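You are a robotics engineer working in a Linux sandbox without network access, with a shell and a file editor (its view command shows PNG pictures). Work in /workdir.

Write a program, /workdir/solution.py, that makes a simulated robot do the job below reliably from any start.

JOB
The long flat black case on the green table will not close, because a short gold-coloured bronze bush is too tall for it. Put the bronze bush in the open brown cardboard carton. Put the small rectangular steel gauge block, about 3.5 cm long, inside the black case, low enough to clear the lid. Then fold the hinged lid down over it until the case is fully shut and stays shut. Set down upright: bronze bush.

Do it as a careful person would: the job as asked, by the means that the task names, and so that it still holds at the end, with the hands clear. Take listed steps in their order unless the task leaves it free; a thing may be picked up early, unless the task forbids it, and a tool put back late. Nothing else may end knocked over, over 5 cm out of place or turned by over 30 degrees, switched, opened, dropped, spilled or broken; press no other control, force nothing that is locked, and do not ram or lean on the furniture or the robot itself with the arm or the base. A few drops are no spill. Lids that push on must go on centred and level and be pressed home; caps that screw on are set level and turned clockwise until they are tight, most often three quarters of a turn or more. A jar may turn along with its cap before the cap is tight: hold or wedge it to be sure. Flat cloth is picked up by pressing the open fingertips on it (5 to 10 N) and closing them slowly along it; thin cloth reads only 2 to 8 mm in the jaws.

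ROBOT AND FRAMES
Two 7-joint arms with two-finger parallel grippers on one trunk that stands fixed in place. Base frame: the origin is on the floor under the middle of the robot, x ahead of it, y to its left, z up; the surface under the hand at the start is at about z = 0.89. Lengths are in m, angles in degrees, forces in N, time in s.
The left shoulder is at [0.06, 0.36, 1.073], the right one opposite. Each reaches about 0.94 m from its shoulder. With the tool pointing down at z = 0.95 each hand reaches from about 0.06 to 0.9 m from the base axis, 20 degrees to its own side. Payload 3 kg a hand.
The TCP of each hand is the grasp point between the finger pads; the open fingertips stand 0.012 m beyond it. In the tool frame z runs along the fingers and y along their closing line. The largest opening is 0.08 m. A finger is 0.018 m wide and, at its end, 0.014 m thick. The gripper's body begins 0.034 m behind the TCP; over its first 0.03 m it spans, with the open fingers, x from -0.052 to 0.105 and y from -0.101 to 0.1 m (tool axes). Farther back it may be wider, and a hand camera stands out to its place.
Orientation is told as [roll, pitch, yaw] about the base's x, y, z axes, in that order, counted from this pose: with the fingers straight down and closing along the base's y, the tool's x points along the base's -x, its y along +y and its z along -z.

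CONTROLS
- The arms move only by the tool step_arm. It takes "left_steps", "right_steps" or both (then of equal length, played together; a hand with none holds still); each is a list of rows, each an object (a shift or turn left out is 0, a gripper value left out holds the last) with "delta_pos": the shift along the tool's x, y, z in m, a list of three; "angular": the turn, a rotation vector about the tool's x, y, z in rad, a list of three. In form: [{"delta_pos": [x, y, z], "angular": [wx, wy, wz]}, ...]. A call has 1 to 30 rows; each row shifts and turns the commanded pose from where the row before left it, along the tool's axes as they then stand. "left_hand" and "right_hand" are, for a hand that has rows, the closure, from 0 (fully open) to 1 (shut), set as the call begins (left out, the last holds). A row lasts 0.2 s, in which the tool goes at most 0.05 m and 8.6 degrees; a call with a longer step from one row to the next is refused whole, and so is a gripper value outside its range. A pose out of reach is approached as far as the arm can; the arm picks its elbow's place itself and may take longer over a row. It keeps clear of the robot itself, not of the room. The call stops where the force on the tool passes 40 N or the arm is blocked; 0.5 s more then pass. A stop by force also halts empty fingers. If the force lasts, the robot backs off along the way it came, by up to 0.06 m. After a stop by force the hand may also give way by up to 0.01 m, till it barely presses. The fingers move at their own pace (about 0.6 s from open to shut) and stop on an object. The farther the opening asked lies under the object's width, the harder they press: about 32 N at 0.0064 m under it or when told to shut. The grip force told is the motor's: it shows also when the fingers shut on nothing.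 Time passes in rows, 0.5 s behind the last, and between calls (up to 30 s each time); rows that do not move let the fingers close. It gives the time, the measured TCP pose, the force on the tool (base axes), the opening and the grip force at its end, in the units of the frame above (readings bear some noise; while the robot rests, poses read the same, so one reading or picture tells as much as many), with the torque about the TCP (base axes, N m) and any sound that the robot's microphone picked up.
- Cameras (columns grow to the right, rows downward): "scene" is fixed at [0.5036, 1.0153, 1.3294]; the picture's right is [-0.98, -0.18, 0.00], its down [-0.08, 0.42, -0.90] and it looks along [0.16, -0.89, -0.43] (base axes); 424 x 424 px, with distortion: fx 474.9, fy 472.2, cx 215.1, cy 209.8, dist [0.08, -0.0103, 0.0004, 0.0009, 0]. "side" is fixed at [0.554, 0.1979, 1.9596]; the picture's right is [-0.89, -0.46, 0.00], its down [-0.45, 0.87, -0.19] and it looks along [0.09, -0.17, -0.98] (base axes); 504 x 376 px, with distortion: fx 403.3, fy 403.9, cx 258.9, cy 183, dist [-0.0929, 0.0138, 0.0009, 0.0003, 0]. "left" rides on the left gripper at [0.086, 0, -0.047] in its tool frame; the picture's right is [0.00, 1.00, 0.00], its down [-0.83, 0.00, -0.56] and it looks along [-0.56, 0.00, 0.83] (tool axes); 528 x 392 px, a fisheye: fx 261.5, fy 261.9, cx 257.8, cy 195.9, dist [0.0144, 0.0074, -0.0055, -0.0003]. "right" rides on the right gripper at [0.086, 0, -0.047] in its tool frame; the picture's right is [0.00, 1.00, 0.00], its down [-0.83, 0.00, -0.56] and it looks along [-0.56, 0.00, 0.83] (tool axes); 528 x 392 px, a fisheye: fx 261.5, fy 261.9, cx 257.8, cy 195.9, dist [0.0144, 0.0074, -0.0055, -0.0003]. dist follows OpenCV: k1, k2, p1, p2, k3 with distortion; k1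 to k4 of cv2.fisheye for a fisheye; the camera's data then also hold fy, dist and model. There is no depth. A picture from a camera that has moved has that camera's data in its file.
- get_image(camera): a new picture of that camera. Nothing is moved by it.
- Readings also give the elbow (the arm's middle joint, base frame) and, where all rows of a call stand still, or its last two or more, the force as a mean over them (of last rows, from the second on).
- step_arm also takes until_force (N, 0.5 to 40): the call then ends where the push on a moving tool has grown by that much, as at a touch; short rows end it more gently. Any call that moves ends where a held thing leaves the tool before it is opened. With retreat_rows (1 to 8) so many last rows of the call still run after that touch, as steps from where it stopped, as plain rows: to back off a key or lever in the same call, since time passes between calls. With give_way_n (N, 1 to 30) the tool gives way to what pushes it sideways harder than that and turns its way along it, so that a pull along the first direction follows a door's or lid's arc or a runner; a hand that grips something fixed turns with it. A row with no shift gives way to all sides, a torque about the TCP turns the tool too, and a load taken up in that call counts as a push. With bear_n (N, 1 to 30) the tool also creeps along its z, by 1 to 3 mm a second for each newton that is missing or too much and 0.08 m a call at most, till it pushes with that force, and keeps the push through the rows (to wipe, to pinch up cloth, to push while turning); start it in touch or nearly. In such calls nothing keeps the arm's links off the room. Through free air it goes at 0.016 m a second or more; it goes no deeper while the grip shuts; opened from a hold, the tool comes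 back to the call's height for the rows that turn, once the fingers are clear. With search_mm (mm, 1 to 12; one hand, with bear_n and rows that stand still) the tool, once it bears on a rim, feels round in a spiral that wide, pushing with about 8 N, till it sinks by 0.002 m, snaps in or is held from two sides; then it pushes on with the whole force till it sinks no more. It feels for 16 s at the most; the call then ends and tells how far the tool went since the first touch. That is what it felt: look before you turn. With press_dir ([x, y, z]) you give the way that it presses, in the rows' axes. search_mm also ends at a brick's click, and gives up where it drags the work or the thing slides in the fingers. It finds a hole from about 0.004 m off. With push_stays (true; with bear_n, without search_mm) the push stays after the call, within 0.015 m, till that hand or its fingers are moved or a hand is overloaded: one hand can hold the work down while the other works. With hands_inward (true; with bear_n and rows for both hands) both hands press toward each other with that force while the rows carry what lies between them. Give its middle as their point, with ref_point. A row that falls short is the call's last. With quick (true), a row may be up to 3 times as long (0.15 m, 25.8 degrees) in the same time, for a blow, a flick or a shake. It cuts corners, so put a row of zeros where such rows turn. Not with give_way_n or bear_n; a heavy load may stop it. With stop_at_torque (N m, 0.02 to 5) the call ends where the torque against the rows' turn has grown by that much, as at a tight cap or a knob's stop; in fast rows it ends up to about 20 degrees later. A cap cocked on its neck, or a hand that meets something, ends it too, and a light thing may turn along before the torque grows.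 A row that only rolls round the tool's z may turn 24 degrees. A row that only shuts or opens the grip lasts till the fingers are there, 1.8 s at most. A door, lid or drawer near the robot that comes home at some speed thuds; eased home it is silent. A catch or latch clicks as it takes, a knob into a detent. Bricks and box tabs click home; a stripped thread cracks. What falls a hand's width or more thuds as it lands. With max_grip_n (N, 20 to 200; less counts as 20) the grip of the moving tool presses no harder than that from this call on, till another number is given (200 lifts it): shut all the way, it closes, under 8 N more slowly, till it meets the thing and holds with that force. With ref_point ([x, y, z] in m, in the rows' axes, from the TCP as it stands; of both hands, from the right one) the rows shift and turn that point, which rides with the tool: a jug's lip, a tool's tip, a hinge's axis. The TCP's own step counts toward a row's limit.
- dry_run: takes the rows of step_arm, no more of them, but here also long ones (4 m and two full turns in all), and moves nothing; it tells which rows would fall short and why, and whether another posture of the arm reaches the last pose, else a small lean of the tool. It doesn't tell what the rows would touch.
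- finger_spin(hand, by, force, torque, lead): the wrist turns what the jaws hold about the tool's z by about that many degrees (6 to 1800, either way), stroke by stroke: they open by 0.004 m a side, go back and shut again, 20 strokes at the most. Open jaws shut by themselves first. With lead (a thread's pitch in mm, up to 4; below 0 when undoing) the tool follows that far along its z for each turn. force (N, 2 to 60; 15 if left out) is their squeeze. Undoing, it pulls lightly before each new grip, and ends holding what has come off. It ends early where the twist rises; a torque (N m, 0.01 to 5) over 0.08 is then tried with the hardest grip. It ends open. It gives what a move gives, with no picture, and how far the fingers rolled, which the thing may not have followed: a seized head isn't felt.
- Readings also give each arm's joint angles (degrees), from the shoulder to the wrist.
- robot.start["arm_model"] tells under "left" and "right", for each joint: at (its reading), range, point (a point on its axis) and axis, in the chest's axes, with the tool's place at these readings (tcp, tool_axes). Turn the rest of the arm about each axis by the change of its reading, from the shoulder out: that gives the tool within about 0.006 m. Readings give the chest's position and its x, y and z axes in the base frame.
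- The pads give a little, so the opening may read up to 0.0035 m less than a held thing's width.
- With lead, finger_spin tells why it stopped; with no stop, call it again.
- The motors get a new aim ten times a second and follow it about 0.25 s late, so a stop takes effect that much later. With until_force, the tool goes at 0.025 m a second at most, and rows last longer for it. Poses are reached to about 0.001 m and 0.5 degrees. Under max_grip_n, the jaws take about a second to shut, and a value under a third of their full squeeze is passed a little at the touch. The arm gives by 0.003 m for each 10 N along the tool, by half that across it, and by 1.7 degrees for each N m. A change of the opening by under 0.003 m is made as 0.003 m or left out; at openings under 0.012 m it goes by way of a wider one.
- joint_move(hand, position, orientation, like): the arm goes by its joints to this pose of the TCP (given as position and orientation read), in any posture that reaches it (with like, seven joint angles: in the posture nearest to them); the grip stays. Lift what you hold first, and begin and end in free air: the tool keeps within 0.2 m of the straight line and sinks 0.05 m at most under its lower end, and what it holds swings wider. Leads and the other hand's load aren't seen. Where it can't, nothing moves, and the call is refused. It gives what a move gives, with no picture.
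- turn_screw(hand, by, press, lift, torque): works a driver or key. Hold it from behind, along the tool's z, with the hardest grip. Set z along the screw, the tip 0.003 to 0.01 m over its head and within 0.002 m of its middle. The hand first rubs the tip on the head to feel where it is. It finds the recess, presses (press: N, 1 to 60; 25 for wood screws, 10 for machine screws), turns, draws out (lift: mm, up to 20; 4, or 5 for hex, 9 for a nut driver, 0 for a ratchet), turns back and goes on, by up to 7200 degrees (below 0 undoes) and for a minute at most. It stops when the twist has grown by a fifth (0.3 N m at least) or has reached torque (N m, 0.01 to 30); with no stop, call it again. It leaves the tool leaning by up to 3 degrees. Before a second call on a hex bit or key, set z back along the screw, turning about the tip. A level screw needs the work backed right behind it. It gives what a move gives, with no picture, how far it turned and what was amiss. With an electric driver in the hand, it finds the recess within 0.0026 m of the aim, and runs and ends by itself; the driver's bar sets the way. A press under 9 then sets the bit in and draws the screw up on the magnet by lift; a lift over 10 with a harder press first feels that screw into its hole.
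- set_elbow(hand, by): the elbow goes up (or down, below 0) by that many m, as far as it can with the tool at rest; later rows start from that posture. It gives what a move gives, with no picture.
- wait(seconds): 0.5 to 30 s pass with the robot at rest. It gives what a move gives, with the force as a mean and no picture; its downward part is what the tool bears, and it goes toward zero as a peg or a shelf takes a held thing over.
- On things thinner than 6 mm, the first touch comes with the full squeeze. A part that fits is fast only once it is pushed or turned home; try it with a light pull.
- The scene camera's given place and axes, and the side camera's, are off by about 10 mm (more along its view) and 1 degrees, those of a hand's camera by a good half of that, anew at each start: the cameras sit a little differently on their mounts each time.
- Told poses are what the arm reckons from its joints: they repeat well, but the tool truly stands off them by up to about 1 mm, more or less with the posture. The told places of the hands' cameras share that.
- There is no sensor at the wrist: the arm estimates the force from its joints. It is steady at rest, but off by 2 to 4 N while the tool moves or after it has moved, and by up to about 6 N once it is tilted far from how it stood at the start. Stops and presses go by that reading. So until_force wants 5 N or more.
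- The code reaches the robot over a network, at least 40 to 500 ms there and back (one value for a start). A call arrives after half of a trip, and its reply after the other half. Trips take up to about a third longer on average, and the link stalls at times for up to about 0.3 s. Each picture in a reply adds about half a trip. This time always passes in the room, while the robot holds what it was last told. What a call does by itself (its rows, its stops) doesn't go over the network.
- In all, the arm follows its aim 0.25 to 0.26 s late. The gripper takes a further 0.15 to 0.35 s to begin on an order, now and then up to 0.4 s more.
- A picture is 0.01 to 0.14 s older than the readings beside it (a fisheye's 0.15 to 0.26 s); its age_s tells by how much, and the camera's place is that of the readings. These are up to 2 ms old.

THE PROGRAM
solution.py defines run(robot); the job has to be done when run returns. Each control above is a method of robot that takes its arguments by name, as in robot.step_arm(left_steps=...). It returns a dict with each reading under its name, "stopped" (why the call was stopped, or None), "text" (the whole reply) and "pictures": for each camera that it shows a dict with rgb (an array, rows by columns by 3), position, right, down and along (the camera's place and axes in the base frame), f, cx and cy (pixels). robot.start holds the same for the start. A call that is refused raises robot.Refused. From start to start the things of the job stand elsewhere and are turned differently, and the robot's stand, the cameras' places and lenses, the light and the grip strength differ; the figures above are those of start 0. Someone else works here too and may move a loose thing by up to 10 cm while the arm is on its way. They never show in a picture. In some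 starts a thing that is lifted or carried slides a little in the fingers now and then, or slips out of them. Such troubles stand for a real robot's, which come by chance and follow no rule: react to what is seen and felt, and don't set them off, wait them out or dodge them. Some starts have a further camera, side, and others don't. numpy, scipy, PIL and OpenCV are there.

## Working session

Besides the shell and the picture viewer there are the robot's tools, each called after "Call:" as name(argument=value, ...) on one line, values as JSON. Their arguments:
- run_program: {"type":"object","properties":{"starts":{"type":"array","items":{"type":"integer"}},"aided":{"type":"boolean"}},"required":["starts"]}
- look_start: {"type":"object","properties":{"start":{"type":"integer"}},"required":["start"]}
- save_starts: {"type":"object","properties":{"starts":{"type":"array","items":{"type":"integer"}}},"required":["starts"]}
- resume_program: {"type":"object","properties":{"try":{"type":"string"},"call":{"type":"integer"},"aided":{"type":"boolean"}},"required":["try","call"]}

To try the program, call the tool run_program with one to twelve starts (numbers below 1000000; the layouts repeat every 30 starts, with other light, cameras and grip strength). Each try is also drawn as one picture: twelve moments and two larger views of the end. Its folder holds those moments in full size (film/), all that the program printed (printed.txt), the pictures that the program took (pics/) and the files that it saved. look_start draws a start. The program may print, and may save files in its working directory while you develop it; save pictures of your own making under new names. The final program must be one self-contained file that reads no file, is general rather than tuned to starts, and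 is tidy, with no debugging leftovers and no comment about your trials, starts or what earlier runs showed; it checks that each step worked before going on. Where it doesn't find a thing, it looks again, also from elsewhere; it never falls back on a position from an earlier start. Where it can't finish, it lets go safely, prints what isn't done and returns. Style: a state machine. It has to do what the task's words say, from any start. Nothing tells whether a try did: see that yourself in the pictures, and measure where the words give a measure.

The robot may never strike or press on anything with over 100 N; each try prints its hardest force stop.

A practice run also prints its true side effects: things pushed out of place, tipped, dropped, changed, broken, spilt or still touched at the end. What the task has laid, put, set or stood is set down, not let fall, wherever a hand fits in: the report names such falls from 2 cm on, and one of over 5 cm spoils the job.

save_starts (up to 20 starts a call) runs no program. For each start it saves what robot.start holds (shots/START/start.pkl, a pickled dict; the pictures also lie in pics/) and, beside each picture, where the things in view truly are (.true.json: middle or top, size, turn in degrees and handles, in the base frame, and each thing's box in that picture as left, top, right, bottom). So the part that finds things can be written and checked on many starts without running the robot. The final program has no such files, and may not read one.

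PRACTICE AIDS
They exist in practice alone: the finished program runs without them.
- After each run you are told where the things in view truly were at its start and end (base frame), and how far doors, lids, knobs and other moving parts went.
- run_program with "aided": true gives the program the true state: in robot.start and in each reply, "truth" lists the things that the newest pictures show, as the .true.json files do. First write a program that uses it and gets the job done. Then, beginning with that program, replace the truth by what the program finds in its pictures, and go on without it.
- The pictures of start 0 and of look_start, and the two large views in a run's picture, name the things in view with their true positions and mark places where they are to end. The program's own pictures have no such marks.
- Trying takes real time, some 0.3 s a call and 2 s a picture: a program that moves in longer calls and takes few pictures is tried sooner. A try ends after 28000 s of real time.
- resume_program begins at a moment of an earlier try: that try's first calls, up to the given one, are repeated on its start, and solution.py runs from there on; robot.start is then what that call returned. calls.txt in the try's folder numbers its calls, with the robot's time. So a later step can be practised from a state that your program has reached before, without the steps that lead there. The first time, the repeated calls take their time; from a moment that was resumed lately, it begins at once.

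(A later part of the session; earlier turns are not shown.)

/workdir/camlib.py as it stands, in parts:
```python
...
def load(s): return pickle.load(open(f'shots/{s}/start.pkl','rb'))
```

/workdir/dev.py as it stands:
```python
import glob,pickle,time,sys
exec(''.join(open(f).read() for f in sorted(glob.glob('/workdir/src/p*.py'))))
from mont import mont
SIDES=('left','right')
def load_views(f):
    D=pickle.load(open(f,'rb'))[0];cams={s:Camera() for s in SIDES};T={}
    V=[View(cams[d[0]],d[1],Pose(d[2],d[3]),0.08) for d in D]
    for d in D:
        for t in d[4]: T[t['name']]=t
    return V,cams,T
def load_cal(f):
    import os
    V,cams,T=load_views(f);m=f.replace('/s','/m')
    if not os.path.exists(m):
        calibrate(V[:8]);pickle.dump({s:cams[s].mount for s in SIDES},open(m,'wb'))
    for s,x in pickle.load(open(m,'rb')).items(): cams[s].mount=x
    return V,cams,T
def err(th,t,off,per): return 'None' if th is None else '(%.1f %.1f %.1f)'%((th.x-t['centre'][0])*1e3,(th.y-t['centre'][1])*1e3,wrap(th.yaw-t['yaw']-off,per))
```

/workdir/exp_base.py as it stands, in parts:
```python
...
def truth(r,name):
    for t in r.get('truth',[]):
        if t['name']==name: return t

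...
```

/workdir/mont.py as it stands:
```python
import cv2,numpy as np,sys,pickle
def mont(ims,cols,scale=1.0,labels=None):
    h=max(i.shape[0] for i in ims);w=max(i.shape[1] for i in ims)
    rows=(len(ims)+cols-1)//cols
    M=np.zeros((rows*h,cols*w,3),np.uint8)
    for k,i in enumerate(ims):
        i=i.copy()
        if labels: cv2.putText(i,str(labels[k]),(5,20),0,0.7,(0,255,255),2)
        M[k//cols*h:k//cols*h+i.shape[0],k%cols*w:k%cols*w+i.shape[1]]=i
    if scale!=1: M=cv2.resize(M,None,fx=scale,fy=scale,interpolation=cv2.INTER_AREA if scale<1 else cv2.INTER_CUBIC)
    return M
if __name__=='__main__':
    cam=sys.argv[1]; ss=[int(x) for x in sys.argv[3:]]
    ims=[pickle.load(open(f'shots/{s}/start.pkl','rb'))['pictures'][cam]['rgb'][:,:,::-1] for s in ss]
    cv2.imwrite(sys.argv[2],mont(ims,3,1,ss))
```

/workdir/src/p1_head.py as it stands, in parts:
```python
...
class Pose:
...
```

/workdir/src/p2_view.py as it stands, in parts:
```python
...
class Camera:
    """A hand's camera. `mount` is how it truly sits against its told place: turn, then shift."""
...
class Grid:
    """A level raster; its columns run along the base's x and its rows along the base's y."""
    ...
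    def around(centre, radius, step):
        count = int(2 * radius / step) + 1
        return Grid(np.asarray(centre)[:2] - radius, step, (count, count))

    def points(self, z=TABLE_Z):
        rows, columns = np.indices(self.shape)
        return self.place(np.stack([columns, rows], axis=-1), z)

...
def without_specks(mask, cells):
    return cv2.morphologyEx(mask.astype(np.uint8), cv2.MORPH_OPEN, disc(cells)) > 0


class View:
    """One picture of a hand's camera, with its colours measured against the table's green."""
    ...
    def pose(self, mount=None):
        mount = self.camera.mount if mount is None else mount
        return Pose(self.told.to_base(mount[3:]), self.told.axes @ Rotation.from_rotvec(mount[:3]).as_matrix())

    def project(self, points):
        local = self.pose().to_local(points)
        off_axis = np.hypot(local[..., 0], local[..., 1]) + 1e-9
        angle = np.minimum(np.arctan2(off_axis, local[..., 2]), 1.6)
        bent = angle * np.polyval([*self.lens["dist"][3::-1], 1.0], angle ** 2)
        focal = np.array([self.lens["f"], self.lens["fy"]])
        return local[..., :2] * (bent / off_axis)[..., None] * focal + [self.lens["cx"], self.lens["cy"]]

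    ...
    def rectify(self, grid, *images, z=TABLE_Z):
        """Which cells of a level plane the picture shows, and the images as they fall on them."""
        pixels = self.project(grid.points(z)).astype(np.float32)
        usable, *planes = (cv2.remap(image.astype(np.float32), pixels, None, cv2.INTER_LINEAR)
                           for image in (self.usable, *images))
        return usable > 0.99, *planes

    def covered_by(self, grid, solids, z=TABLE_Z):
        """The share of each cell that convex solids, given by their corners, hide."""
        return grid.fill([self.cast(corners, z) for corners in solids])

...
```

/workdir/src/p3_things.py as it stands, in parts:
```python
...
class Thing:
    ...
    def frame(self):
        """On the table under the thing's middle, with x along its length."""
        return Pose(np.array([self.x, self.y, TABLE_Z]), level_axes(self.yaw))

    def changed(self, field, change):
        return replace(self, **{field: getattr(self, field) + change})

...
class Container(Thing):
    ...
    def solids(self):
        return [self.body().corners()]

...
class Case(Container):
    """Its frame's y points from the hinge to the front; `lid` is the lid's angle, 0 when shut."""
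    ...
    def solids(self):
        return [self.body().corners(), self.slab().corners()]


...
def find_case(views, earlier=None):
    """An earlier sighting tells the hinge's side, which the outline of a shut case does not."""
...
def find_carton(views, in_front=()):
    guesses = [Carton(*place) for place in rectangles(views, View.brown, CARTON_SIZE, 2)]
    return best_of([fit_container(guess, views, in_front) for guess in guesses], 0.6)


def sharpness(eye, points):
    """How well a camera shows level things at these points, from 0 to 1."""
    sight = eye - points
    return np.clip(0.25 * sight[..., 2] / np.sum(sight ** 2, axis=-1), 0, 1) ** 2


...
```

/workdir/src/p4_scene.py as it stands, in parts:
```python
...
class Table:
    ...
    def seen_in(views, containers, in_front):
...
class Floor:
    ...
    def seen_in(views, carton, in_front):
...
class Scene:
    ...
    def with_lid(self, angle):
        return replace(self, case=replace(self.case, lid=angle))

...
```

```bash
cd /workdir && for s in 42 33 48; do echo == $s; sed -n '/^GRASP/,/^CARRY/p' runs/008_start$s/log.txt | grep -v -e picture -e cpu | cut -c1-220 | head -26; done
```

```text
== 42
GRASP step 0
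    grip left [ 0.6602 -0.0153  0.92  ] closing 20 lean 0 open 0.047 skew 0 cost 0.56 direct True
      t72.2 l 26 [0.6609, -0.0157, 0.9896] [0.1, 0.0, -69.9] F [0.0, -0.9, 1.0] w 0.0471 j7 -31.0  
    confirm Bush[0.6602, -0.0156, 6.25, 0.894, 1.0] 0.91
      t76.3 l 6 [0.6599, -0.0155, 0.9204] [0.1, 0.0, -69.9] F [-3.1, -1.1, 0.9] w 0.0471 j7 -29.9  
      t78.2 l 2 [0.66, -0.0155, 0.9204] [0.1, 0.0, -69.9] F [-3.1, -1.3, 1.0] w 0.0 j7 -29.9  
      t79.9 l 2 [0.66, -0.0155, 0.9204] [0.1, 0.0, -69.9] F [-3.0, -1.1, 0.9] w 0.0467 j7 -29.9  
    !! Setback('the jaws have not got the bronze bush')
RECOVER step 0
      t81.8 l 6 [0.6597, -0.0153, 0.9792] [0.1, 0.0, -69.9] F [-2.3, -1.7, 0.2] w 0.0467 j7 -30.8  
INSPECT step 0
      t85.3 l 11 [0.6604, -0.0328, 1.0434] [0.1, -0.1, -90.0] F [-2.0, -0.1, -0.6] w 0.0798 j7 -49.6  
      t92.1 l 28 [0.6787, 0.0059, 1.015] [0.3, 0.1, 49.7] F [-1.1, 0.3, 0.1] w 0.0798 j7 79.9  
    search [('Bush[0.5984, 0.008, -10.0, 0.894, 1.0]', 0.92), ('Bush[0.5942, 0.0767, 0.0, 0.89, 1.0]', 0.0), ('Bush[0.5102, 0.0988, 0.0, 0.89, 1.0]', 0.0)]
    truth [('e bush', [0.597, 0.008, 0.907], 94.0, 0), (' block', [0.924, 0.032, 0.897], -160.0, 0), ('se lid', 105.0, None, None), ('carton', [0.573, 0.271, 0.92], 68.0, 0), ('e case', [0.659, -0.015, 0.899], 93.0, 0)]
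PLAN step 0
GRASP step 0
    grip left [0.5984 0.008  0.9214] closing 0 lean -10 open 0.047 skew 0 cost 0.67 direct True
      t102.6 l 28 [0.5983, -0.0015, 0.9909] [0.2, 9.9, -89.7] F [-2.1, -1.7, 0.6] w 0.0467 j7 -44.0  
    confirm Bush[0.5984, 0.0095, 2.5, 0.894, 1.0] 0.87
      t106.7 l 6 [0.598, 0.0077, 0.9204] [-0.1, 9.9, -90.2] F [-1.1, -1.2, 1.4] w 0.0467 j7 -42.0  
      t108.2 l 2 [0.5981, 0.0078, 0.9206] [-0.1, 9.9, -90.1] F [-1.2, -1.4, 1.3] w 0.0232 j7 -42.0  
      t110.7 l 9 [0.5985, -0.0021, 0.9914] [-0.1, 9.9, -90.2] F [-1.7, -1.1, -2.0] w 0.0232 j7 -43.8  
CARRY step 0
GRASP step 1
    grip left [0.9201 0.0328 0.9078] closing -92 lean -47 open 0.058 skew 0 cost 3.29 direct True
== 33
GRASP step 0
    grip left [ 0.659  -0.0144  0.9138] closing 0 lean 14 open 0.047 skew 0 cost 0.22 direct True
      t76.5 l 29 [0.659, -0.0012, 0.9823] [0.0, -14.0, -90.0] F [-0.4, 1.2, -0.3] w 0.0471 j7 -57.9  
    confirm Bush[0.659, -0.0159, 26.25, 0.894, 1.0] 0.94
      t80.9 l 6 [0.6591, -0.0148, 0.9131] [0.0, -14.0, -90.0] F [0.5, -0.3, 1.6] w 0.0471 j7 -56.4  
      t83.0 l 2 [0.659, -0.0147, 0.9133] [0.0, -14.0, -90.0] F [0.4, -0.4, 1.6] w 0.0 j7 -56.4  
      t84.6 l 2 [0.659, -0.0147, 0.9133] [0.0, -14.0, -90.0] F [0.4, -0.4, 1.6] w 0.0474 j7 -56.4  
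    !! Setback('the jaws have not got the bronze bush')
RECOVER step 0
      t86.6 l 6 [0.6589, 0.0, 0.9716] [0.0, -14.0, -90.0] F [-0.1, -1.4, 0.3] w 0.0474 j7 -58.0  
INSPECT step 0
      t90.5 l 12 [0.6595, -0.0316, 1.0434] [0.1, -0.2, -89.8] F [-0.4, 0.4, -0.9] w 0.0801 j7 -48.4  
      t97.6 l 28 [0.6767, 0.0067, 1.0151] [0.4, 0.0, 49.9] F [-0.4, -0.9, -0.4] w 0.0801 j7 81.1  
    search [('Bush[0.7537, 0.0193, 11.25, 0.894, 1.0]', 0.93), ('Bush[0.754, 0.0195, 25.0, 0.894, 1.0]', 0.91), ('Bush[0.509, -0.0824, 0.0, 0.89, 1.0]', 0.0)]
    truth [('e bush', [0.753, 0.018, 0.907], 88.0, 0), (' block', [0.902, 0.113, 0.897], 27.0, 0), ('se lid', 105.0, None, None), ('e case', [0.659, -0.015, 0.899], 93.0, 0), ('carton', [0.632, 0.504, 0.92], -134.0, 0)]
PLAN step 0
GRASP step 0
    grip left [0.7537 0.0193 0.9214] closing -120 lean -10 open 0.047 skew 0 cost 0.67 direct True
      t109.8 l 30 [0.7237, 0.0189, 0.9979] [6.8, 1.0, -128.2] F [-0.6, -0.4, 1.8] w 0.0471 j7 -89.2  
      t113.8 l 16 [0.7455, 0.0239, 0.9904] [-0.3, 10.1, 149.8] F [-1.8, -1.8, 0.8] w 0.0471 j7 -167.3  
    confirm Bush[0.7511, 0.0193, 16.25, 0.894, 1.0] 0.93
      t118.2 l 6 [0.7536, 0.0192, 0.9214] [0.2, 10.2, 149.9] F [-1.8, 0.8, -0.2] w 0.0471 j7 -166.3  
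      t120.0 l 2 [0.7537, 0.0192, 0.9216] [0.2, 10.2, 149.9] F [-2.0, 1.0, -0.1] w 0.0225 j7 -166.3  
      t122.7 l 9 [0.7452, 0.0239, 0.9903] [-0.1, 9.8, 150.2] F [-0.9, -0.3, -0.5] w 0.0225 j7 -167.2  
CARRY step 0
GRASP step 1
== 48
GRASP step 0
    grip left [ 0.6602 -0.065   0.9138] closing -20 lean 14 open 0.047 skew 0 cost 0.22 direct True
      t69.2 l 30 [0.6652, -0.052, 0.9822] [0.1, -13.8, -109.9] F [1.0, 0.3, 2.6] w 0.0471 j7 -71.8  
      t70.2 l 2 [0.6652, -0.052, 0.9824] [0.1, -13.8, -109.8] F [0.9, 0.5, 2.6] w 0.0471 j7 -71.7  
    confirm Bush[0.6603, -0.0661, -3.75, 0.894, 1.0] 0.94
      t73.9 l 6 [0.6594, -0.0652, 0.9139] [0.1, -13.8, -109.8] F [-1.2, -0.2, 3.8] w 0.0471 j7 -70.8  
      t75.3 l 2 [0.6601, -0.0654, 0.9134] [0.1, -13.8, -110.2] F [0.2, 0.4, 3.0] w 0.0 j7 -71.2  
      t76.6 l 2 [0.6601, -0.0654, 0.9134] [0.1, -13.8, -110.2] F [0.2, 0.4, 2.9] w 0.0471 j7 -71.2  
    !! Setback('the jaws have not got the bronze bush')
RECOVER step 0
      t78.4 l 6 [0.6643, -0.0517, 0.9722] [0.1, -13.8, -110.2] F [0.5, 0.3, 1.8] w 0.0471 j7 -72.3  
INSPECT step 0
      t82.1 l 13 [0.6606, -0.0825, 1.0431] [-0.1, -0.1, -90.1] F [0.7, 0.8, 0.9] w 0.0801 j7 -45.8  
      t88.5 l 28 [0.6785, -0.0437, 1.0146] [0.0, 0.1, 50.2] F [-0.6, -0.1, 2.7] w 0.0801 j7 85.3  
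    search [('Bush[0.7381, -0.0466, 12.5, 0.894, 1.0]', 0.91), ('Bush[0.7383, -0.0465, 22.5, 0.894, 1.0]', 0.91), ('Bush[0.5102, 0.069, 0.0, 0.89, 1.0]', 0.0)]
    truth [('e bush', [0.737, -0.047, 0.907], 94.0, 0), (' block', [0.899, 0.025, 0.897], -140.0, 0), ('se lid', 105.0, None, None), ('carton', [0.691, 0.157, 0.92], -176.0, 0), ('e case', [0.659, -0.065, 0.899], 93.0, 0
PLAN step 0
      t96.7 l 30 [0.4069, 0.4723, 1.2323] [0.0, -0.2, 0.9] F [0.7, 0.0, 2.0] w 0.0801 j7 -7.5  
      t98.5 l 6 [0.3866, 0.5121, 1.2493] [0.1, -0.2, -0.1] F [0.3, -2.1, 1.2] w 0.0801 j7 -13.0  
GRASP step 0
    grip right [ 0.7381 -0.0466  0.9134] closing 10 lean -10 open 0.047 skew 0 cost 0.11 direct True
      t105.5 r 30 [0.7379, -0.0538, 1.02] [0.0, 10.2, -79.9] F [-2.9, 0.8, -2.0] w 0.0471 j7 108.6  
      t107.0 r 5 [0.7374, -0.0538, 0.9827] [0.1, 10.3, -79.8] F [-1.1, 1.8, -2.1] w 0.0471 j7 108.2  
    confirm Bush[0.7366, -0.0463, 21.25, 0.894, 1.0] 0.91
      t110.7 r 6 [0.738, -0.0474, 0.9135] [-0.1, 9.8, -79.8] F [-2.4, -1.8, -1.9] w 0.0471 j7 109.4  
      t112.5 r 2 [0.738, -0.0474, 0.9134] [-0.1, 9.8, -79.8] F [-2.4, -1.8, -1.8] w 0.0231 j7 109.4  
```

```bash
cd /workdir && sed -n '/^GRASP/,$p' runs/008_start55/log.txt | grep -v -e cpu | sed -e "s/, ('se lid.*//" | cut -c1-230 | head -110
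```

```text
GRASP step 0
    grip left [ 0.6586 -0.164   0.9138] closing 0 lean 14 open 0.047 skew 0 cost 0.22 direct True
      t87.2 l 30 [0.6084, -0.0254, 1.0315] [-1.8, -11.0, -80.7] F [-1.7, 1.5, 2.4] w 0.0471 j7 -46.4  
      t89.9 l 10 [0.6591, -0.1494, 0.9799] [-0.3, -13.8, -89.9] F [-2.6, 1.4, 1.7] w 0.0471 j7 -47.6  
    picture 10
    confirm Bush[0.6605, -0.1666, 23.75, 0.894, 1.0] 0.94
      t93.9 l 6 [0.6589, -0.1638, 0.9137] [0.0, -14.1, -89.9] F [-0.7, 2.4, 1.6] w 0.0471 j7 -47.3  
      t95.4 l 2 [0.6588, -0.1638, 0.9137] [0.0, -14.1, -89.9] F [-0.9, 2.4, 1.6] w 0.0232 j7 -47.3  
      t97.5 l 9 [0.6583, -0.1515, 0.9784] [0.0, -14.1, -90.0] F [-0.7, 1.0, 0.7] w 0.0 j7 -47.6 stopped in row 8 (left hand): the held thing left the tool; the commanded pose is now the measured one 
    !! Setback('the part has slipped out of the fingers')
RECOVER step 0
      t98.5 l 2 [0.6579, -0.151, 0.9799] [0.0, -14.1, -89.9] F [-0.4, 1.8, 2.3] w 0.0 j7 -47.6  
INSPECT step 0
      t106.0 l 30 [0.4376, 0.3887, 1.1994] [-2.6, -1.4, -26.5] F [-0.1, 0.6, 3.4] w 0.0798 j7 -36.9  
      t108.7 l 10 [0.3867, 0.5127, 1.2495] [0.0, 0.1, -0.1] F [-1.6, 0.8, 0.8] w 0.0798 j7 -26.3  
      t115.4 r 30 [0.694, -0.1086, 1.0039] [-0.2, 14.9, 49.9] F [-0.2, 1.1, -0.3] w 0.0802 j7 -43.1  
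      t116.5 r 2 [0.6939, -0.1087, 1.0039] [-0.2, 14.9, 49.9] F [-0.4, 1.0, -0.1] w 0.0802 j7 -43.1  
    picture 11
      t122.2 r 23 [0.635, -0.1381, 1.015] [0.2, 0.0, 150.0] F [1.7, 2.3, 2.2] w 0.0802 j7 -139.5  
    picture 12
    search [('Bush[0.6403, -0.1727, 15.0, 0.894, 1.0]', 0.91)]
    truth [('e bush', [0.641, -0.174, 0.907], -76.0, 180), (' block', [0.756, -0.249, 0.897], 90.0, 0)
PLAN step 0
      t131.5 r 30 [0.3869, -0.5133, 1.249] [0.1, -0.1, 0.2] F [-0.3, 0.9, 0.5] w 0.0802 j7 8.6  
GRASP step 0
    grip left [ 0.6403 -0.1727  0.9138] closing 0 lean 14 open 0.047 skew 0 cost 0.22 direct True
      t138.6 l 30 [0.5945, -0.0335, 1.0337] [-1.8, -11.1, -80.8] F [-2.1, 2.2, 1.5] w 0.0467 j7 -45.5  
      t141.3 l 10 [0.6418, -0.1596, 0.9839] [0.1, -13.9, -90.1] F [-1.4, 1.7, 0.4] w 0.0467 j7 -46.3  
    picture 13
    confirm Bush[0.6418, -0.1754, 17.5, 0.894, 1.0] 0.93
      t145.4 l 6 [0.6404, -0.1723, 0.9133] [0.1, -13.9, -90.1] F [-1.1, 1.9, 2.0] w 0.0467 j7 -45.8  
      t147.4 l 2 [0.6404, -0.1723, 0.9134] [0.1, -13.9, -90.1] F [-1.1, 1.9, 1.8] w 0.0228 j7 -45.8  
      t149.8 l 9 [0.64, -0.1595, 0.9821] [-0.1, -14.2, -89.7] F [-0.6, 1.4, 1.2] w 0.0228 j7 -46.0  
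CARRY step 0
      t155.9 l 26 [0.6255, 0.2363, 0.9814] [0.2, -13.8, 44.9] F [-0.4, 1.4, 1.1] w 0.0228 j7 71.7  
    picture 14
SET_DOWN step 0
      t159.3 l 5 [0.6346, 0.2457, 0.9279] [-0.1, -14.1, 45.4] F [-1.2, 0.0, 1.7] w 0.0228 j7 73.4  
      t162.8 l 15 [0.6341, 0.245, 0.9124] [-0.1, -14.1, 45.4] F [-0.6, 0.1, 1.5] w 0.0228 j7 74.2 stopped in row 14 (left hand): the force on the tool changed by as much as was asked; the commanded pose now lies on the row's line,
      t164.2 l 2 [0.6341, 0.245, 0.9124] [-0.1, -14.1, 45.4] F [-0.5, 0.2, 1.6] w 0.0467 j7 74.2  
      t166.7 l 9 [0.6245, 0.2366, 0.981] [-0.1, -14.1, 44.9] F [-0.9, -1.5, 1.4] w 0.0467 j7 72.0  
INSPECT step 0
      t170.6 l 13 [0.6705, 0.2879, 1.0042] [-0.1, 15.2, 50.1] F [-0.7, 1.0, 1.1] w 0.0798 j7 47.1  
    picture 15
      t174.0 l 11 [0.6269, 0.2362, 0.9936] [0.1, 0.0, 50.1] F [0.0, 2.1, 2.3] w 0.0798 j7 62.1  
    picture 16
    search [('Bush[0.6352, 0.2458, 30.0, 0.893, 1.0]', 0.88), ('Bush[0.6156, 0.1698, -50.0, 0.893, 0.0]', 0.35), ('Bush[0.4841, 0.315, 0.0, 0.89, 1.0]', 0.0)]
    truth [('e bush', [0.635, 0.246, 0.905], 59.0, 180), (' block', [0.756, -0.249, 0.897], 90.0, 0)
SEARCH step 1
    search [('Block[0.7558, -0.2482, 181.25, 0.89, 0.014]', 0.81), ('Block[0.5836, -0.2636, 56.25, 0.89, 0.009]', 0.39), ('Block[0.6481, -0.1769, -30.0, 0.894, 0.014]', 0.18)]
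INSPECT step 1
      t182.6 l 27 [0.3859, 0.512, 1.2507] [0.4, -0.1, 0.0] F [-1.3, -0.1, 2.2] w 0.0798 j7 -11.6  
      t189.3 r 30 [0.7554, -0.1766, 1.0244] [-0.1, 0.1, 90.1] F [1.0, 1.4, 0.8] w 0.0802 j7 -54.0  
      t190.2 r 1 [0.7554, -0.1766, 1.0244] [-0.1, 0.1, 90.1] F [1.1, 1.4, 0.6] w 0.0802 j7 -54.0  
    picture 17
      t194.0 r 14 [0.7558, -0.2999, 1.0515] [-0.1, 0.1, 90.2] F [1.6, 2.2, 1.6] w 0.0802 j7 -62.9  
    picture 18
    search [('Block[0.756, -0.2479, 180.0, 0.89, 0.014]', 0.82), ('Block[0.8528, -0.3013, 7.5, 0.89, 0.014]', 0.48)]
    truth [('e bush', [0.635, 0.246, 0.905], 59.0, 180), (' block', [0.756, -0.249, 0.897], 90.0, 0)
PLAN step 1
GRASP step 1
    grip right [ 0.756  -0.2479  0.908 ] closing -0 lean -35 open 0.057 skew 0 cost 1.10 direct True
      t203.1 r 30 [0.7561, -0.2799, 1.0401] [3.9, 33.6, -82.5] F [0.6, 0.7, 0.4] w 0.057 j7 85.8  
      t205.2 r 7 [0.7552, -0.2793, 0.9678] [-0.5, 35.2, -90.6] F [-0.2, -1.2, -1.0] w 0.057 j7 88.0  
    picture 19
    confirm Block[0.756, -0.2479, 180.0, 0.89, 0.014] 0.0
    !! Setback('the gauge block is no longer where it was')
RECOVER step 1
      t206.8 r 3 [0.7554, -0.2863, 0.9776] [-0.5, 35.2, -90.6] F [1.2, -0.5, -0.4] w 0.057 j7 87.9  
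INSPECT step 1
      t209.9 r 10 [0.7563, -0.3282, 0.9862] [0.3, 30.0, -89.7] F [1.5, 1.3, 0.7] w 0.0802 j7 87.8  
    picture 20
      t215.4 r 22 [0.7146, -0.2557, 1.0752] [0.0, -14.8, 9.9] F [1.3, 0.8, 0.4] w 0.0802 j7 17.1  
    picture 21
    search [('Block[0.7564, -0.2479, 181.25, 0.89, 0.014]', 0.8), ('Block[0.8224, -0.162, 5.0, 0.89, 0.014]', 0.44)]
    truth [('e bush', [0.635, 0.246, 0.905], 59.0, 180), (' block', [0.756, -0.249, 0.897], 90.0, 0)
PLAN step 1
GRASP step 1
    grip right [ 0.7564 -0.2479  0.908 ] closing 1 lean -35 open 0.057 skew 0 cost 1.10 direct True
      t223.3 r 25 [0.7569, -0.2783, 0.9676] [0.0, 34.9, -88.5] F [2.8, 0.0, 1.6] w 0.057 j7 87.2  
    picture 22
    confirm Block[0.7564, -0.2479, 181.25, 0.89, 0.014] 0.0
    !! Setback('the gauge block is no longer where it was')
RECOVER step 1
      t224.9 r 3 [0.7571, -0.2868, 0.9783] [0.1, 34.9, -88.5] F [1.4, 0.9, 0.7] w 0.057 j7 86.9  
INSPECT step 1
      t228.0 r 10 [0.7564, -0.3278, 0.9852] [0.3, 30.2, -90.2] F [1.2, -0.2, 0.2] w 0.0802 j7 87.4  
    picture 23
      t233.5 r 22 [0.7149, -0.2554, 1.0757] [0.1, -14.6, 10.1] F [-0.2, 0.4, 0.5] w 0.0802 j7 16.8  
    picture 24
    search [('Block[0.7568, -0.2479, 178.75, 0.89, 0.014]', 0.8), ('Block[0.8233, -0.1615, 7.5, 0.89, 0.014]', 0.42)]
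    truth [('e bush', [0.635, 0.246, 0.905], 59.0, 180), (' block', [0.756, -0.249, 0.897], 90.0, 0)
PLAN step 1
GRASP step 1
    grip right [ 0.7568 -0.2479  0.908 ] closing -1 lean -35 open 0.057 skew 0 cost 1.10 direct True
      t241.6 r 25 [0.756, -0.2789, 0.9684] [0.3, 35.1, -90.9] F [0.0, 0.1, 0.6] w 0.057 j7 88.6  
    picture 25
    confirm Block[0.7568, -0.2479, 178.75, 0.89, 0.014] 0.0
    !! Setback('the gauge block is no longer where it was')
RECOVER step 1
      t243.0 r 2 [0.7558, -0.2863, 0.978] [0.3, 35.0, -90.9] F [1.2, -0.1, 0.7] w 0.057 j7 88.3  
INSPECT step 1
      t246.1 r 10 [0.757, -0.3284, 0.9859] [0.1, 30.0, -90.1] F [0.0, 0.3, 2.4] w 0.0802 j7 87.6  
    picture 26
      t251.6 r 22 [0.715, -0.2543, 1.0754] [-0.2, -14.7, 10.0] F [0.9, 0.1, 0.7] w 0.0802 j7 16.6  
    picture 27
    search [('Block[0.7563, -0.2479, 178.75, 0.89, 0.014]', 0.81), ('Block[0.6494, -0.3817, -7.5, 0.89, 0.009]', 0.12)]
    truth [('e bush', [0.635, 0.246, 0.905], 59.0, 180), (' block', [0.756, -0.249, 0.897], 90.0, 0)
PLAN step 1
GRASP step 1
```

View /workdir/runs/008_start55/film.png

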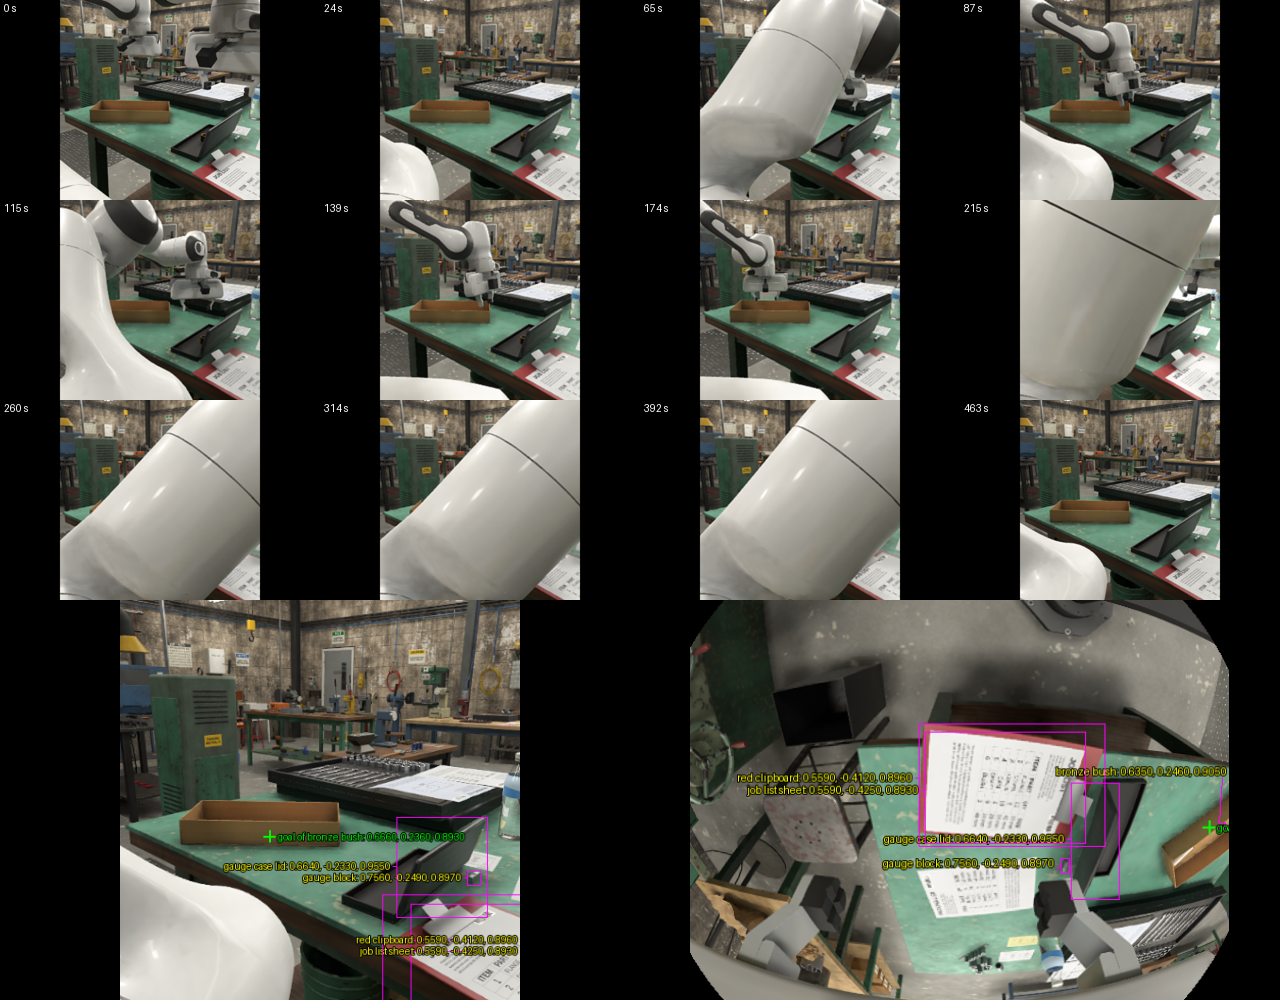

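```bash
cd /workdir && cat >> dev.py <<'E'
def load_run(r):
    D=pickle.load(open(f'/workdir/runs/{r}/data.pkl','rb'));cams={s:Camera() for s in SIDES}
    for s,m in D['mounts'].items(): cams[s].mount=m
    class L:
        def __init__(s): s.c={}
        def __len__(s): return len(D['views'])
        def __getitem__(s,i):
            if isinstance(i,slice): return [s[k] for k in range(len(s))[i]]
            if i not in s.c:
                d=D['views'][i];v=View(cams[d['side']],d['pic'],Pose(d['p'],d['axes']),d['opening'],d['load']);v.truth=d['truth'];v.d=d;s.c[i]=v
            return s.c[i]
    return L(),D
def crop(v,p,half=35,scale=4,gamma=.7,label=''):
    u,w=np.round(v.project(np.array(p))).astype(int);im=np.pad(v.lens['rgb'],((300,300),(300,300),(0,0)))
    im=im[w+300-half:w+300+half,u+300-half:u+300+half,::-1]
    if im.shape[:2]!=(2*half,2*half): im=np.zeros((2*half,2*half,3),np.uint8)
    im=cv2.resize((255*(im/255)**gamma).astype(np.uint8),None,fx=scale,fy=scale,interpolation=cv2.INTER_CUBIC)
    cv2.putText(im,label,(3,14),0,.45,(255,255,255));return im
def scene_of(V,W=None):
    W=W or V[:8];case=find_case(W);return Scene.seen_in(W,case,find_carton(W,case.solids()))
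E
cat > t_b.py <<'E'
from dev import *
ims=[]
for r,idx in (('008_start55',(8,9,10,11,12,13,15,16)),('008_start41',(8,9,10,13,14,15,16,17,18,19))):
    V,D=load_run(r)
    for i in idx:
        t=V[i].truth['bronze bush'];ims.append(crop(V[i],t['centre'],40,3,label='%s %d tilt %d'%(r[-2:],i,t['tilt'])))
cv2.imwrite('pics/a.png',mont(ims,6,1))
E
python3 t_b.py
```

```text
(no output)
```

View /workdir/pics/a.png

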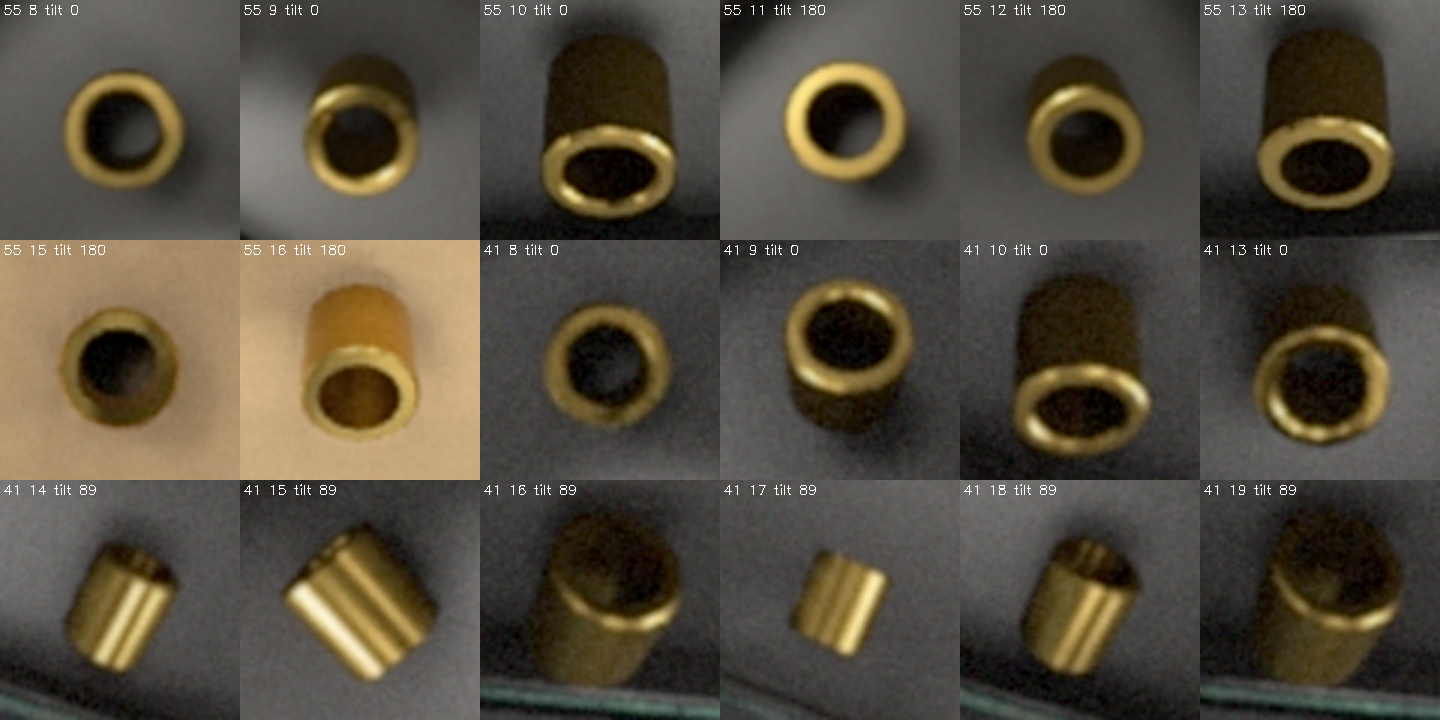

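```bash
cd /workdir && echo ==31; sed -n '/^CARRY/,$p' runs/008_start31/log.txt | grep -v -e cpu -e truth | cut -c1-200 | grep -v '^      t' | head -70 | tr '\n' '|' | sed 's/    picture/ p/g' | fold -w 3000; echo; echo ==46;  sed -n '/^GRASP step 1/,$p' runs/008_start46/log.txt | grep -v -e cpu -e truth| cut -c1-200 | head -48; echo == 48; sed -n '/^SEARCH step 1/,$p' runs/008_start48/log.txt | grep -v -e cpu -e truth| cut -c1-200
```

```text
==31
CARRY step 0| p 11|SET_DOWN step 0|INSPECT step 0| p 12| p 13|    search [('Bush[0.743, 0.5115, 20.0, 0.893, 1.0]', 0.85), ('Bush[0.7243, 0.6159, 0.0, 0.893, 1.0]', 0.0), ('Bush[0.8943, 0.5199, 0.0, 0.89, 1.0]', 0.0)]|SEARCH step 1|    search [('Block[0.734, -0.1601, 47.5, 0.89, 0.014]', 0.73), ('Block[0.4632, -0.1222, 92.5, 0.89, 0.009]', 0.41), ('Block[0.4632, -0.123, 92.5, 0.89, 0.009]', 0.41)]|INSPECT step 1| p 14| p 15|    search [('Block[0.734, -0.1609, 46.25, 0.89, 0.014]', 0.8), ('Block[0.5934, -0.1614, 126.25, 0.89, 0.009]', 0.08)]|PLAN step 1|SWING_LID step 1| p 16| p 17|INSPECT step 1| p 18| p 19|    search [('Block[0.7334, -0.1611, 45.0, 0.89, 0.014]', 0.81), ('Block[0.5968, -0.1636, 127.5, 0.89, 0.009]', 0.08)]|PLAN step 1|GRASP step 1|    grip right [ 0.7334 -0.1611  0.9077] closing 167 lean 25 open 0.048 skew 32 cost 2.09 direct True| p 20|    confirm Block[0.7334, -0.1619, 46.25, 0.89, 0.014] 0.84|CARRY step 1| p 21|    !! Setback('the case or the carton is not as it was')|RECOVER step 1|SURVEY step 1| p 22| p 23| p 24| p 25| p 26| p 27|    Case[0.6545, -0.0695, 2.4375, 80.875] Carton[0.748, 0.4595, 75.1875]|CARRY step 1| p 28|SET_DOWN step 1|INSPECT step 1| p 29| p 30|    !! Setback('the case or the carton is not as it was')|RECOVER step 1|SURVEY step 1| p 31| p 32| p 33| p 34| p 35| p 36|    Case[0.654, -0.0685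, 3.0, 82.5] Carton[0.748, 0.4595, 75.375]|SEARCH step 1|    search [('Block[0.6542, -0.0586, 113.75, 0.894, 0.014]', 0.93), ('Block[0.6534, -0.0589, 116.25, 0.894, 0.014]', 0.75), ('Block[0.7595, -0.5677, 0.0, 0.89, 0.014]', 0.41)]|INSPECT step 1| p 37| p 38|    search [('Block[0.6537, -0.0591, 116.25, 0.894, 0.014]', 0.81), ('Block[0.6536, -0.059, 116.25, 0.894, 0.014]', 0.81), ('Block[0.7923, -0.0241, 92.5, 0.89, 0.009]', 0.5)]|SHUT_LID step 2| p 39|CHECK_LID step 2| p 40|END step 3|
==46
GRASP step 1
    grip right [ 0.8915 -0.1744  0.9079] closing -24 lean -44 open 0.062 skew 40 cost 3.93 direct True
      t133.8 r 30 [0.8426, -0.2022, 1.0264] [25.9, -17.9, -1.1] F [-1.1, -0.8, 0.0] w 0.062 j7 -13.1  
      t138.9 r 22 [0.8761, -0.2095, 0.9473] [0.3, 44.0, -113.4] F [-0.5, 0.8, 0.2] w 0.062 j7 87.2  
    picture 16
    confirm Block[0.899, -0.1713, 26.25, 0.89, 0.014] 0.84
      t142.4 r 6 [0.8917, -0.1748, 0.9077] [-0.5, 43.9, -114.0] F [1.1, -2.2, 0.0] w 0.062 j7 90.8  
      t144.1 r 2 [0.8917, -0.1749, 0.9082] [-0.5, 43.9, -114.0] F [0.8, -2.5, 0.8] w 0.0084 j7 90.8  
      t146.3 r 8 [0.8759, -0.209, 0.9468] [0.2, 43.9, -113.5] F [0.0, -1.3, -0.3] w 0.0084 j7 87.4  
CARRY step 1
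      t153.1 r 30 [0.7576, -0.1091, 1.08] [-15.2, -6.3, 17.8] F [-0.6, -1.8, -0.3] w 0.0084 j7 7.5  
      t157.8 r 21 [0.7029, -0.0291, 0.9945] [0.1, 43.9, 93.0] F [-1.5, -0.2, 0.9] w 0.0084 j7 -62.2  
    !! Setback('the hand fell short')
RECOVER step 1
      t158.8 r 2 [0.703, -0.0291, 0.9948] [0.1, 43.9, 92.9] F [-1.3, -0.2, 0.9] w 0.0084 j7 -62.2  
CARRY step 1
      t162.0 r 12 [0.6323, -0.0273, 0.9657] [-0.1, 44.0, 92.9] F [-1.3, -1.1, 1.2] w 0.0084 j7 -46.3  
    picture 17
SET_DOWN step 1
      t165.3 r 5 [0.6344, -0.0665, 0.9268] [-0.1, 44.0, 92.9] F [-1.9, 0.2, 1.7] w 0.0084 j7 -44.4  
      t168.8 r 14 [0.6345, -0.0668, 0.912] [0.0, 44.0, 92.9] F [-1.3, 0.0, 0.6] w 0.0084 j7 -43.7 stopped in row 14 (right hand): the force on the tool changed by as much as was asked; the commanded p
      t170.7 r 2 [0.6345, -0.0668, 0.912] [-0.1, 44.0, 92.9] F [-1.5, -0.1, 0.5] w 0.0612 j7 -43.7  
      t173.1 r 9 [0.6324, -0.0283, 0.9659] [0.0, 44.0, 92.9] F [-2.1, -0.3, 1.4] w 0.0612 j7 -46.2  
INSPECT step 1
      t177.0 r 13 [0.6299, -0.017, 1.0046] [0.3, 15.0, 90.2] F [-1.4, 0.3, -0.7] w 0.08 j7 -49.4  
    picture 18
      t180.5 r 12 [0.6299, 0.0492, 0.9719] [-0.1, 30.0, 90.1] F [-1.7, -1.2, 0.4] w 0.08 j7 -44.1  
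    picture 19
    search [('Block[0.6357, -0.0824, 95.0, 0.894, 0.014]', 0.69), ('Block[0.5859, -0.0248, 110.0, 0.89, 0.009]', 0.29), ('Block[0.5248, -0.0059, 91.25, 0.89, 0.014]', 0.28)]
SHUT_LID step 2
      t187.0 r 21 [0.7154, -0.1803, 1.05] [-0.2, 0.1, 93.2] F [-0.3, -0.8, -1.4] w 0.0 j7 -76.0  
    picture 20
      t197.2 r 23 [0.7083, -0.0481, 0.9484] [0.2, -0.2, 92.7] F [-0.5, -1.6, 0.4] w 0.0 j7 -63.8  
      t198.7 r 4 [0.7087, -0.0479, 0.9377] [0.2, -0.2, 92.7] F [-0.5, -0.2, 2.4] w 0.0 j7 -63.8  
      t199.7 r 2 [0.7085, -0.0476, 0.9366] [0.1, -0.3, 92.7] F [-0.3, 1.0, 5.4] w 0.0 j7 -63.8  
      t200.8 r 2 [0.7088, -0.0475, 0.9344] [0.0, -0.4, 92.7] F [0.8, 1.7, 5.2] w 0.0 j7 -63.8  
      t201.8 r 2 [0.7085, -0.0468, 0.9324] [0.0, -0.2, 92.7] F [0.1, 1.0, 7.4] w 0.0 j7 -63.6  click
      t204.1 r 8 [0.7087, -0.0503, 1.0053] [0.3, -0.2, 92.7] F [0.7, 0.3, -0.8] w 0.0 j7 -64.2  
CHECK_LID step 2
      t208.2 r 13 [0.693, -0.0213, 1.0966] [0.2, 15.0, 110.0] F [-1.0, 0.5, -0.6] w 0.08 j7 -73.6  
    picture 21
END step 3
      t215.2 r 30 [0.387, -0.5128, 1.2488] [-0.1, 0.0, 0.2] F [0.8, -0.3, -0.5] w 0.08 j7 -17.0  
      t216.4 r 3 [0.3875, -0.5128, 1.2488] [-0.1, 0.0, 0.3] F [0.1, 0.0, -0.8] w 0.08 j7 -17.1  
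== 48
SEARCH step 1
    search [('Block[0.8986, 0.0263, 132.5, 0.89, 0.014]', 0.8), ('Block[0.6286, -0.576, 0.0, 0.89, 0.014]', 0.41), ('Block[0.9811, -0.3454, 163.75, 0.89, 0.014]', 0.25)]
INSPECT step 1
      t157.7 l 25 [0.8138, 0.0116, 1.0159] [0.4, 29.9, -169.9] F [-1.5, -0.8, 2.7] w 0.0801 j7 -126.5  
    picture 17
      t160.8 l 12 [0.8653, 0.0318, 1.0177] [-0.4, 30.1, 169.9] F [-1.4, -1.6, 2.9] w 0.0801 j7 -155.5  
    picture 18
    search [('Block[0.9007, 0.0253, 130.0, 0.89, 0.014]', 0.81), ('Block[0.8132, -0.0612, 78.75, 0.89, 0.014]', 0.38)]
PLAN step 1
END step 1
      t168.5 l 30 [0.4513, 0.4503, 1.2184] [1.5, -3.7, -31.5] F [0.1, -1.9, 1.7] w 0.0801 j7 -46.7  
      t170.6 l 8 [0.3884, 0.5146, 1.2494] [-0.1, 0.0, -0.2] F [1.1, -1.5, 0.9] w 0.0801 j7 -25.9  
```

```bash
cd /workdir && grep -A12 '^SWING_LID' runs/008_start31/log.txt | cut -c1-330; grep -A8 '^SURVEY' runs/008_start31/log.txt | head -0; grep 'Case\[' runs/008_start31/log.txt; cat > t_c.py <<'E'
from dev import *
V,D=load_run('008_start31');S=scene_of(V).with_lid(85);print(S.case,S.carton)
ims=[]
for i,S in ((21,S),(30,replace(S,case=Case(0.6545, -0.0695, 2.4375, 80.875)))):
    v=V[i];im=v.lens['rgb'][...,::-1].copy()
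    for box in (S.case,S.carton):
        grid = Grid.around(box.frame.p, 0.33, 0.003)
        seen, green = v.rectify(grid, v.green())
        bare = seen & (green > 0.8) & (sharpness(v.pose().p, grid.points()) > 0.03)
        for field, step in box.fit_steps.items():
            for change in (-step, step):
                bare &= v.covered_by(grid, box.changed(field, change).solids()) > 0.99
        print(i,without_specks(bare,1).sum()*grid.step**2)
        for u in v.project(grid.points()[bare]): cv2.circle(im,tuple(u.astype(int)),0,(0,0,255))
        for c in box.solids():
            for a,b in itertools.combinations(range(8),2):
                if bin(a^b).count('1')==1: cv2.polylines(im,[v.project(np.linspace(c[a],c[b],20)).astype(np.int32)],False,(0,255,255))
    ims.append(im)
cv2.imwrite('pics/a.png',mont(ims,2,1.4))
E
python3 t_c.py
```

```text
SWING_LID step 1
      t133.9 r 12 [0.6606, -0.1829, 1.0505] [0.2, -0.1, 93.0] F [1.2, 0.8, 2.3] w 0.0 j7 -72.9  
    picture 16
      t139.9 r 13 [0.6573, -0.1307, 1.0041] [0.2, -0.1, 93.0] F [1.5, 1.0, 1.9] w 0.0 j7 -66.9  
      t142.2 r 8 [0.6581, -0.1382, 1.0599] [0.1, 0.4, 93.0] F [-0.7, 0.1, 1.2] w 0.0 j7 -68.2  
    picture 17
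    truth [('e bush', [0.744, 0.512, 0.905], 165.0, 0), (' block', [0.734, -0.161, 0.897], -43.0, 0), ('se lid', 86.3, None, None), ('e case', [0.659, -0.065, 0.899], 93.0, 0), ('carton', [0.751, 0.457, 0.92], 75.0, 0)]
    cpu 0.1
INSPECT step 1
      t146.3 r 12 [0.7332, -0.1108, 1.0738] [0.1, 14.8, 90.0] F [0.9, 0.3, 2.9] w 0.0797 j7 -60.2  
    picture 18
      t149.9 r 13 [0.735, -0.1895, 1.0187] [-0.2, 0.3, 90.1] F [0.1, 0.5, 2.2] w 0.0797 j7 -69.9  
    picture 19
    Case[0.6545, -0.067, 3.0, 104.25] Carton[0.7485, 0.4595, 75.0]
    Case[0.6545, -0.0695, 2.4375, 80.875] Carton[0.748, 0.4595, 75.1875]
    Case[0.654, -0.0685, 3.0, 82.5] Carton[0.748, 0.4595, 75.375]
Case(x=np.float64(0.6545000000000001), y=np.float64(-0.06700000000000006), yaw=np.float64(3.0), lid=85) Carton(x=np.float64(0.7485), y=np.float64(0.4595000000000001), yaw=np.float64(75.0))
21 0.001251
21 0.0
30 0.0010530000000000001
30 0.0
```

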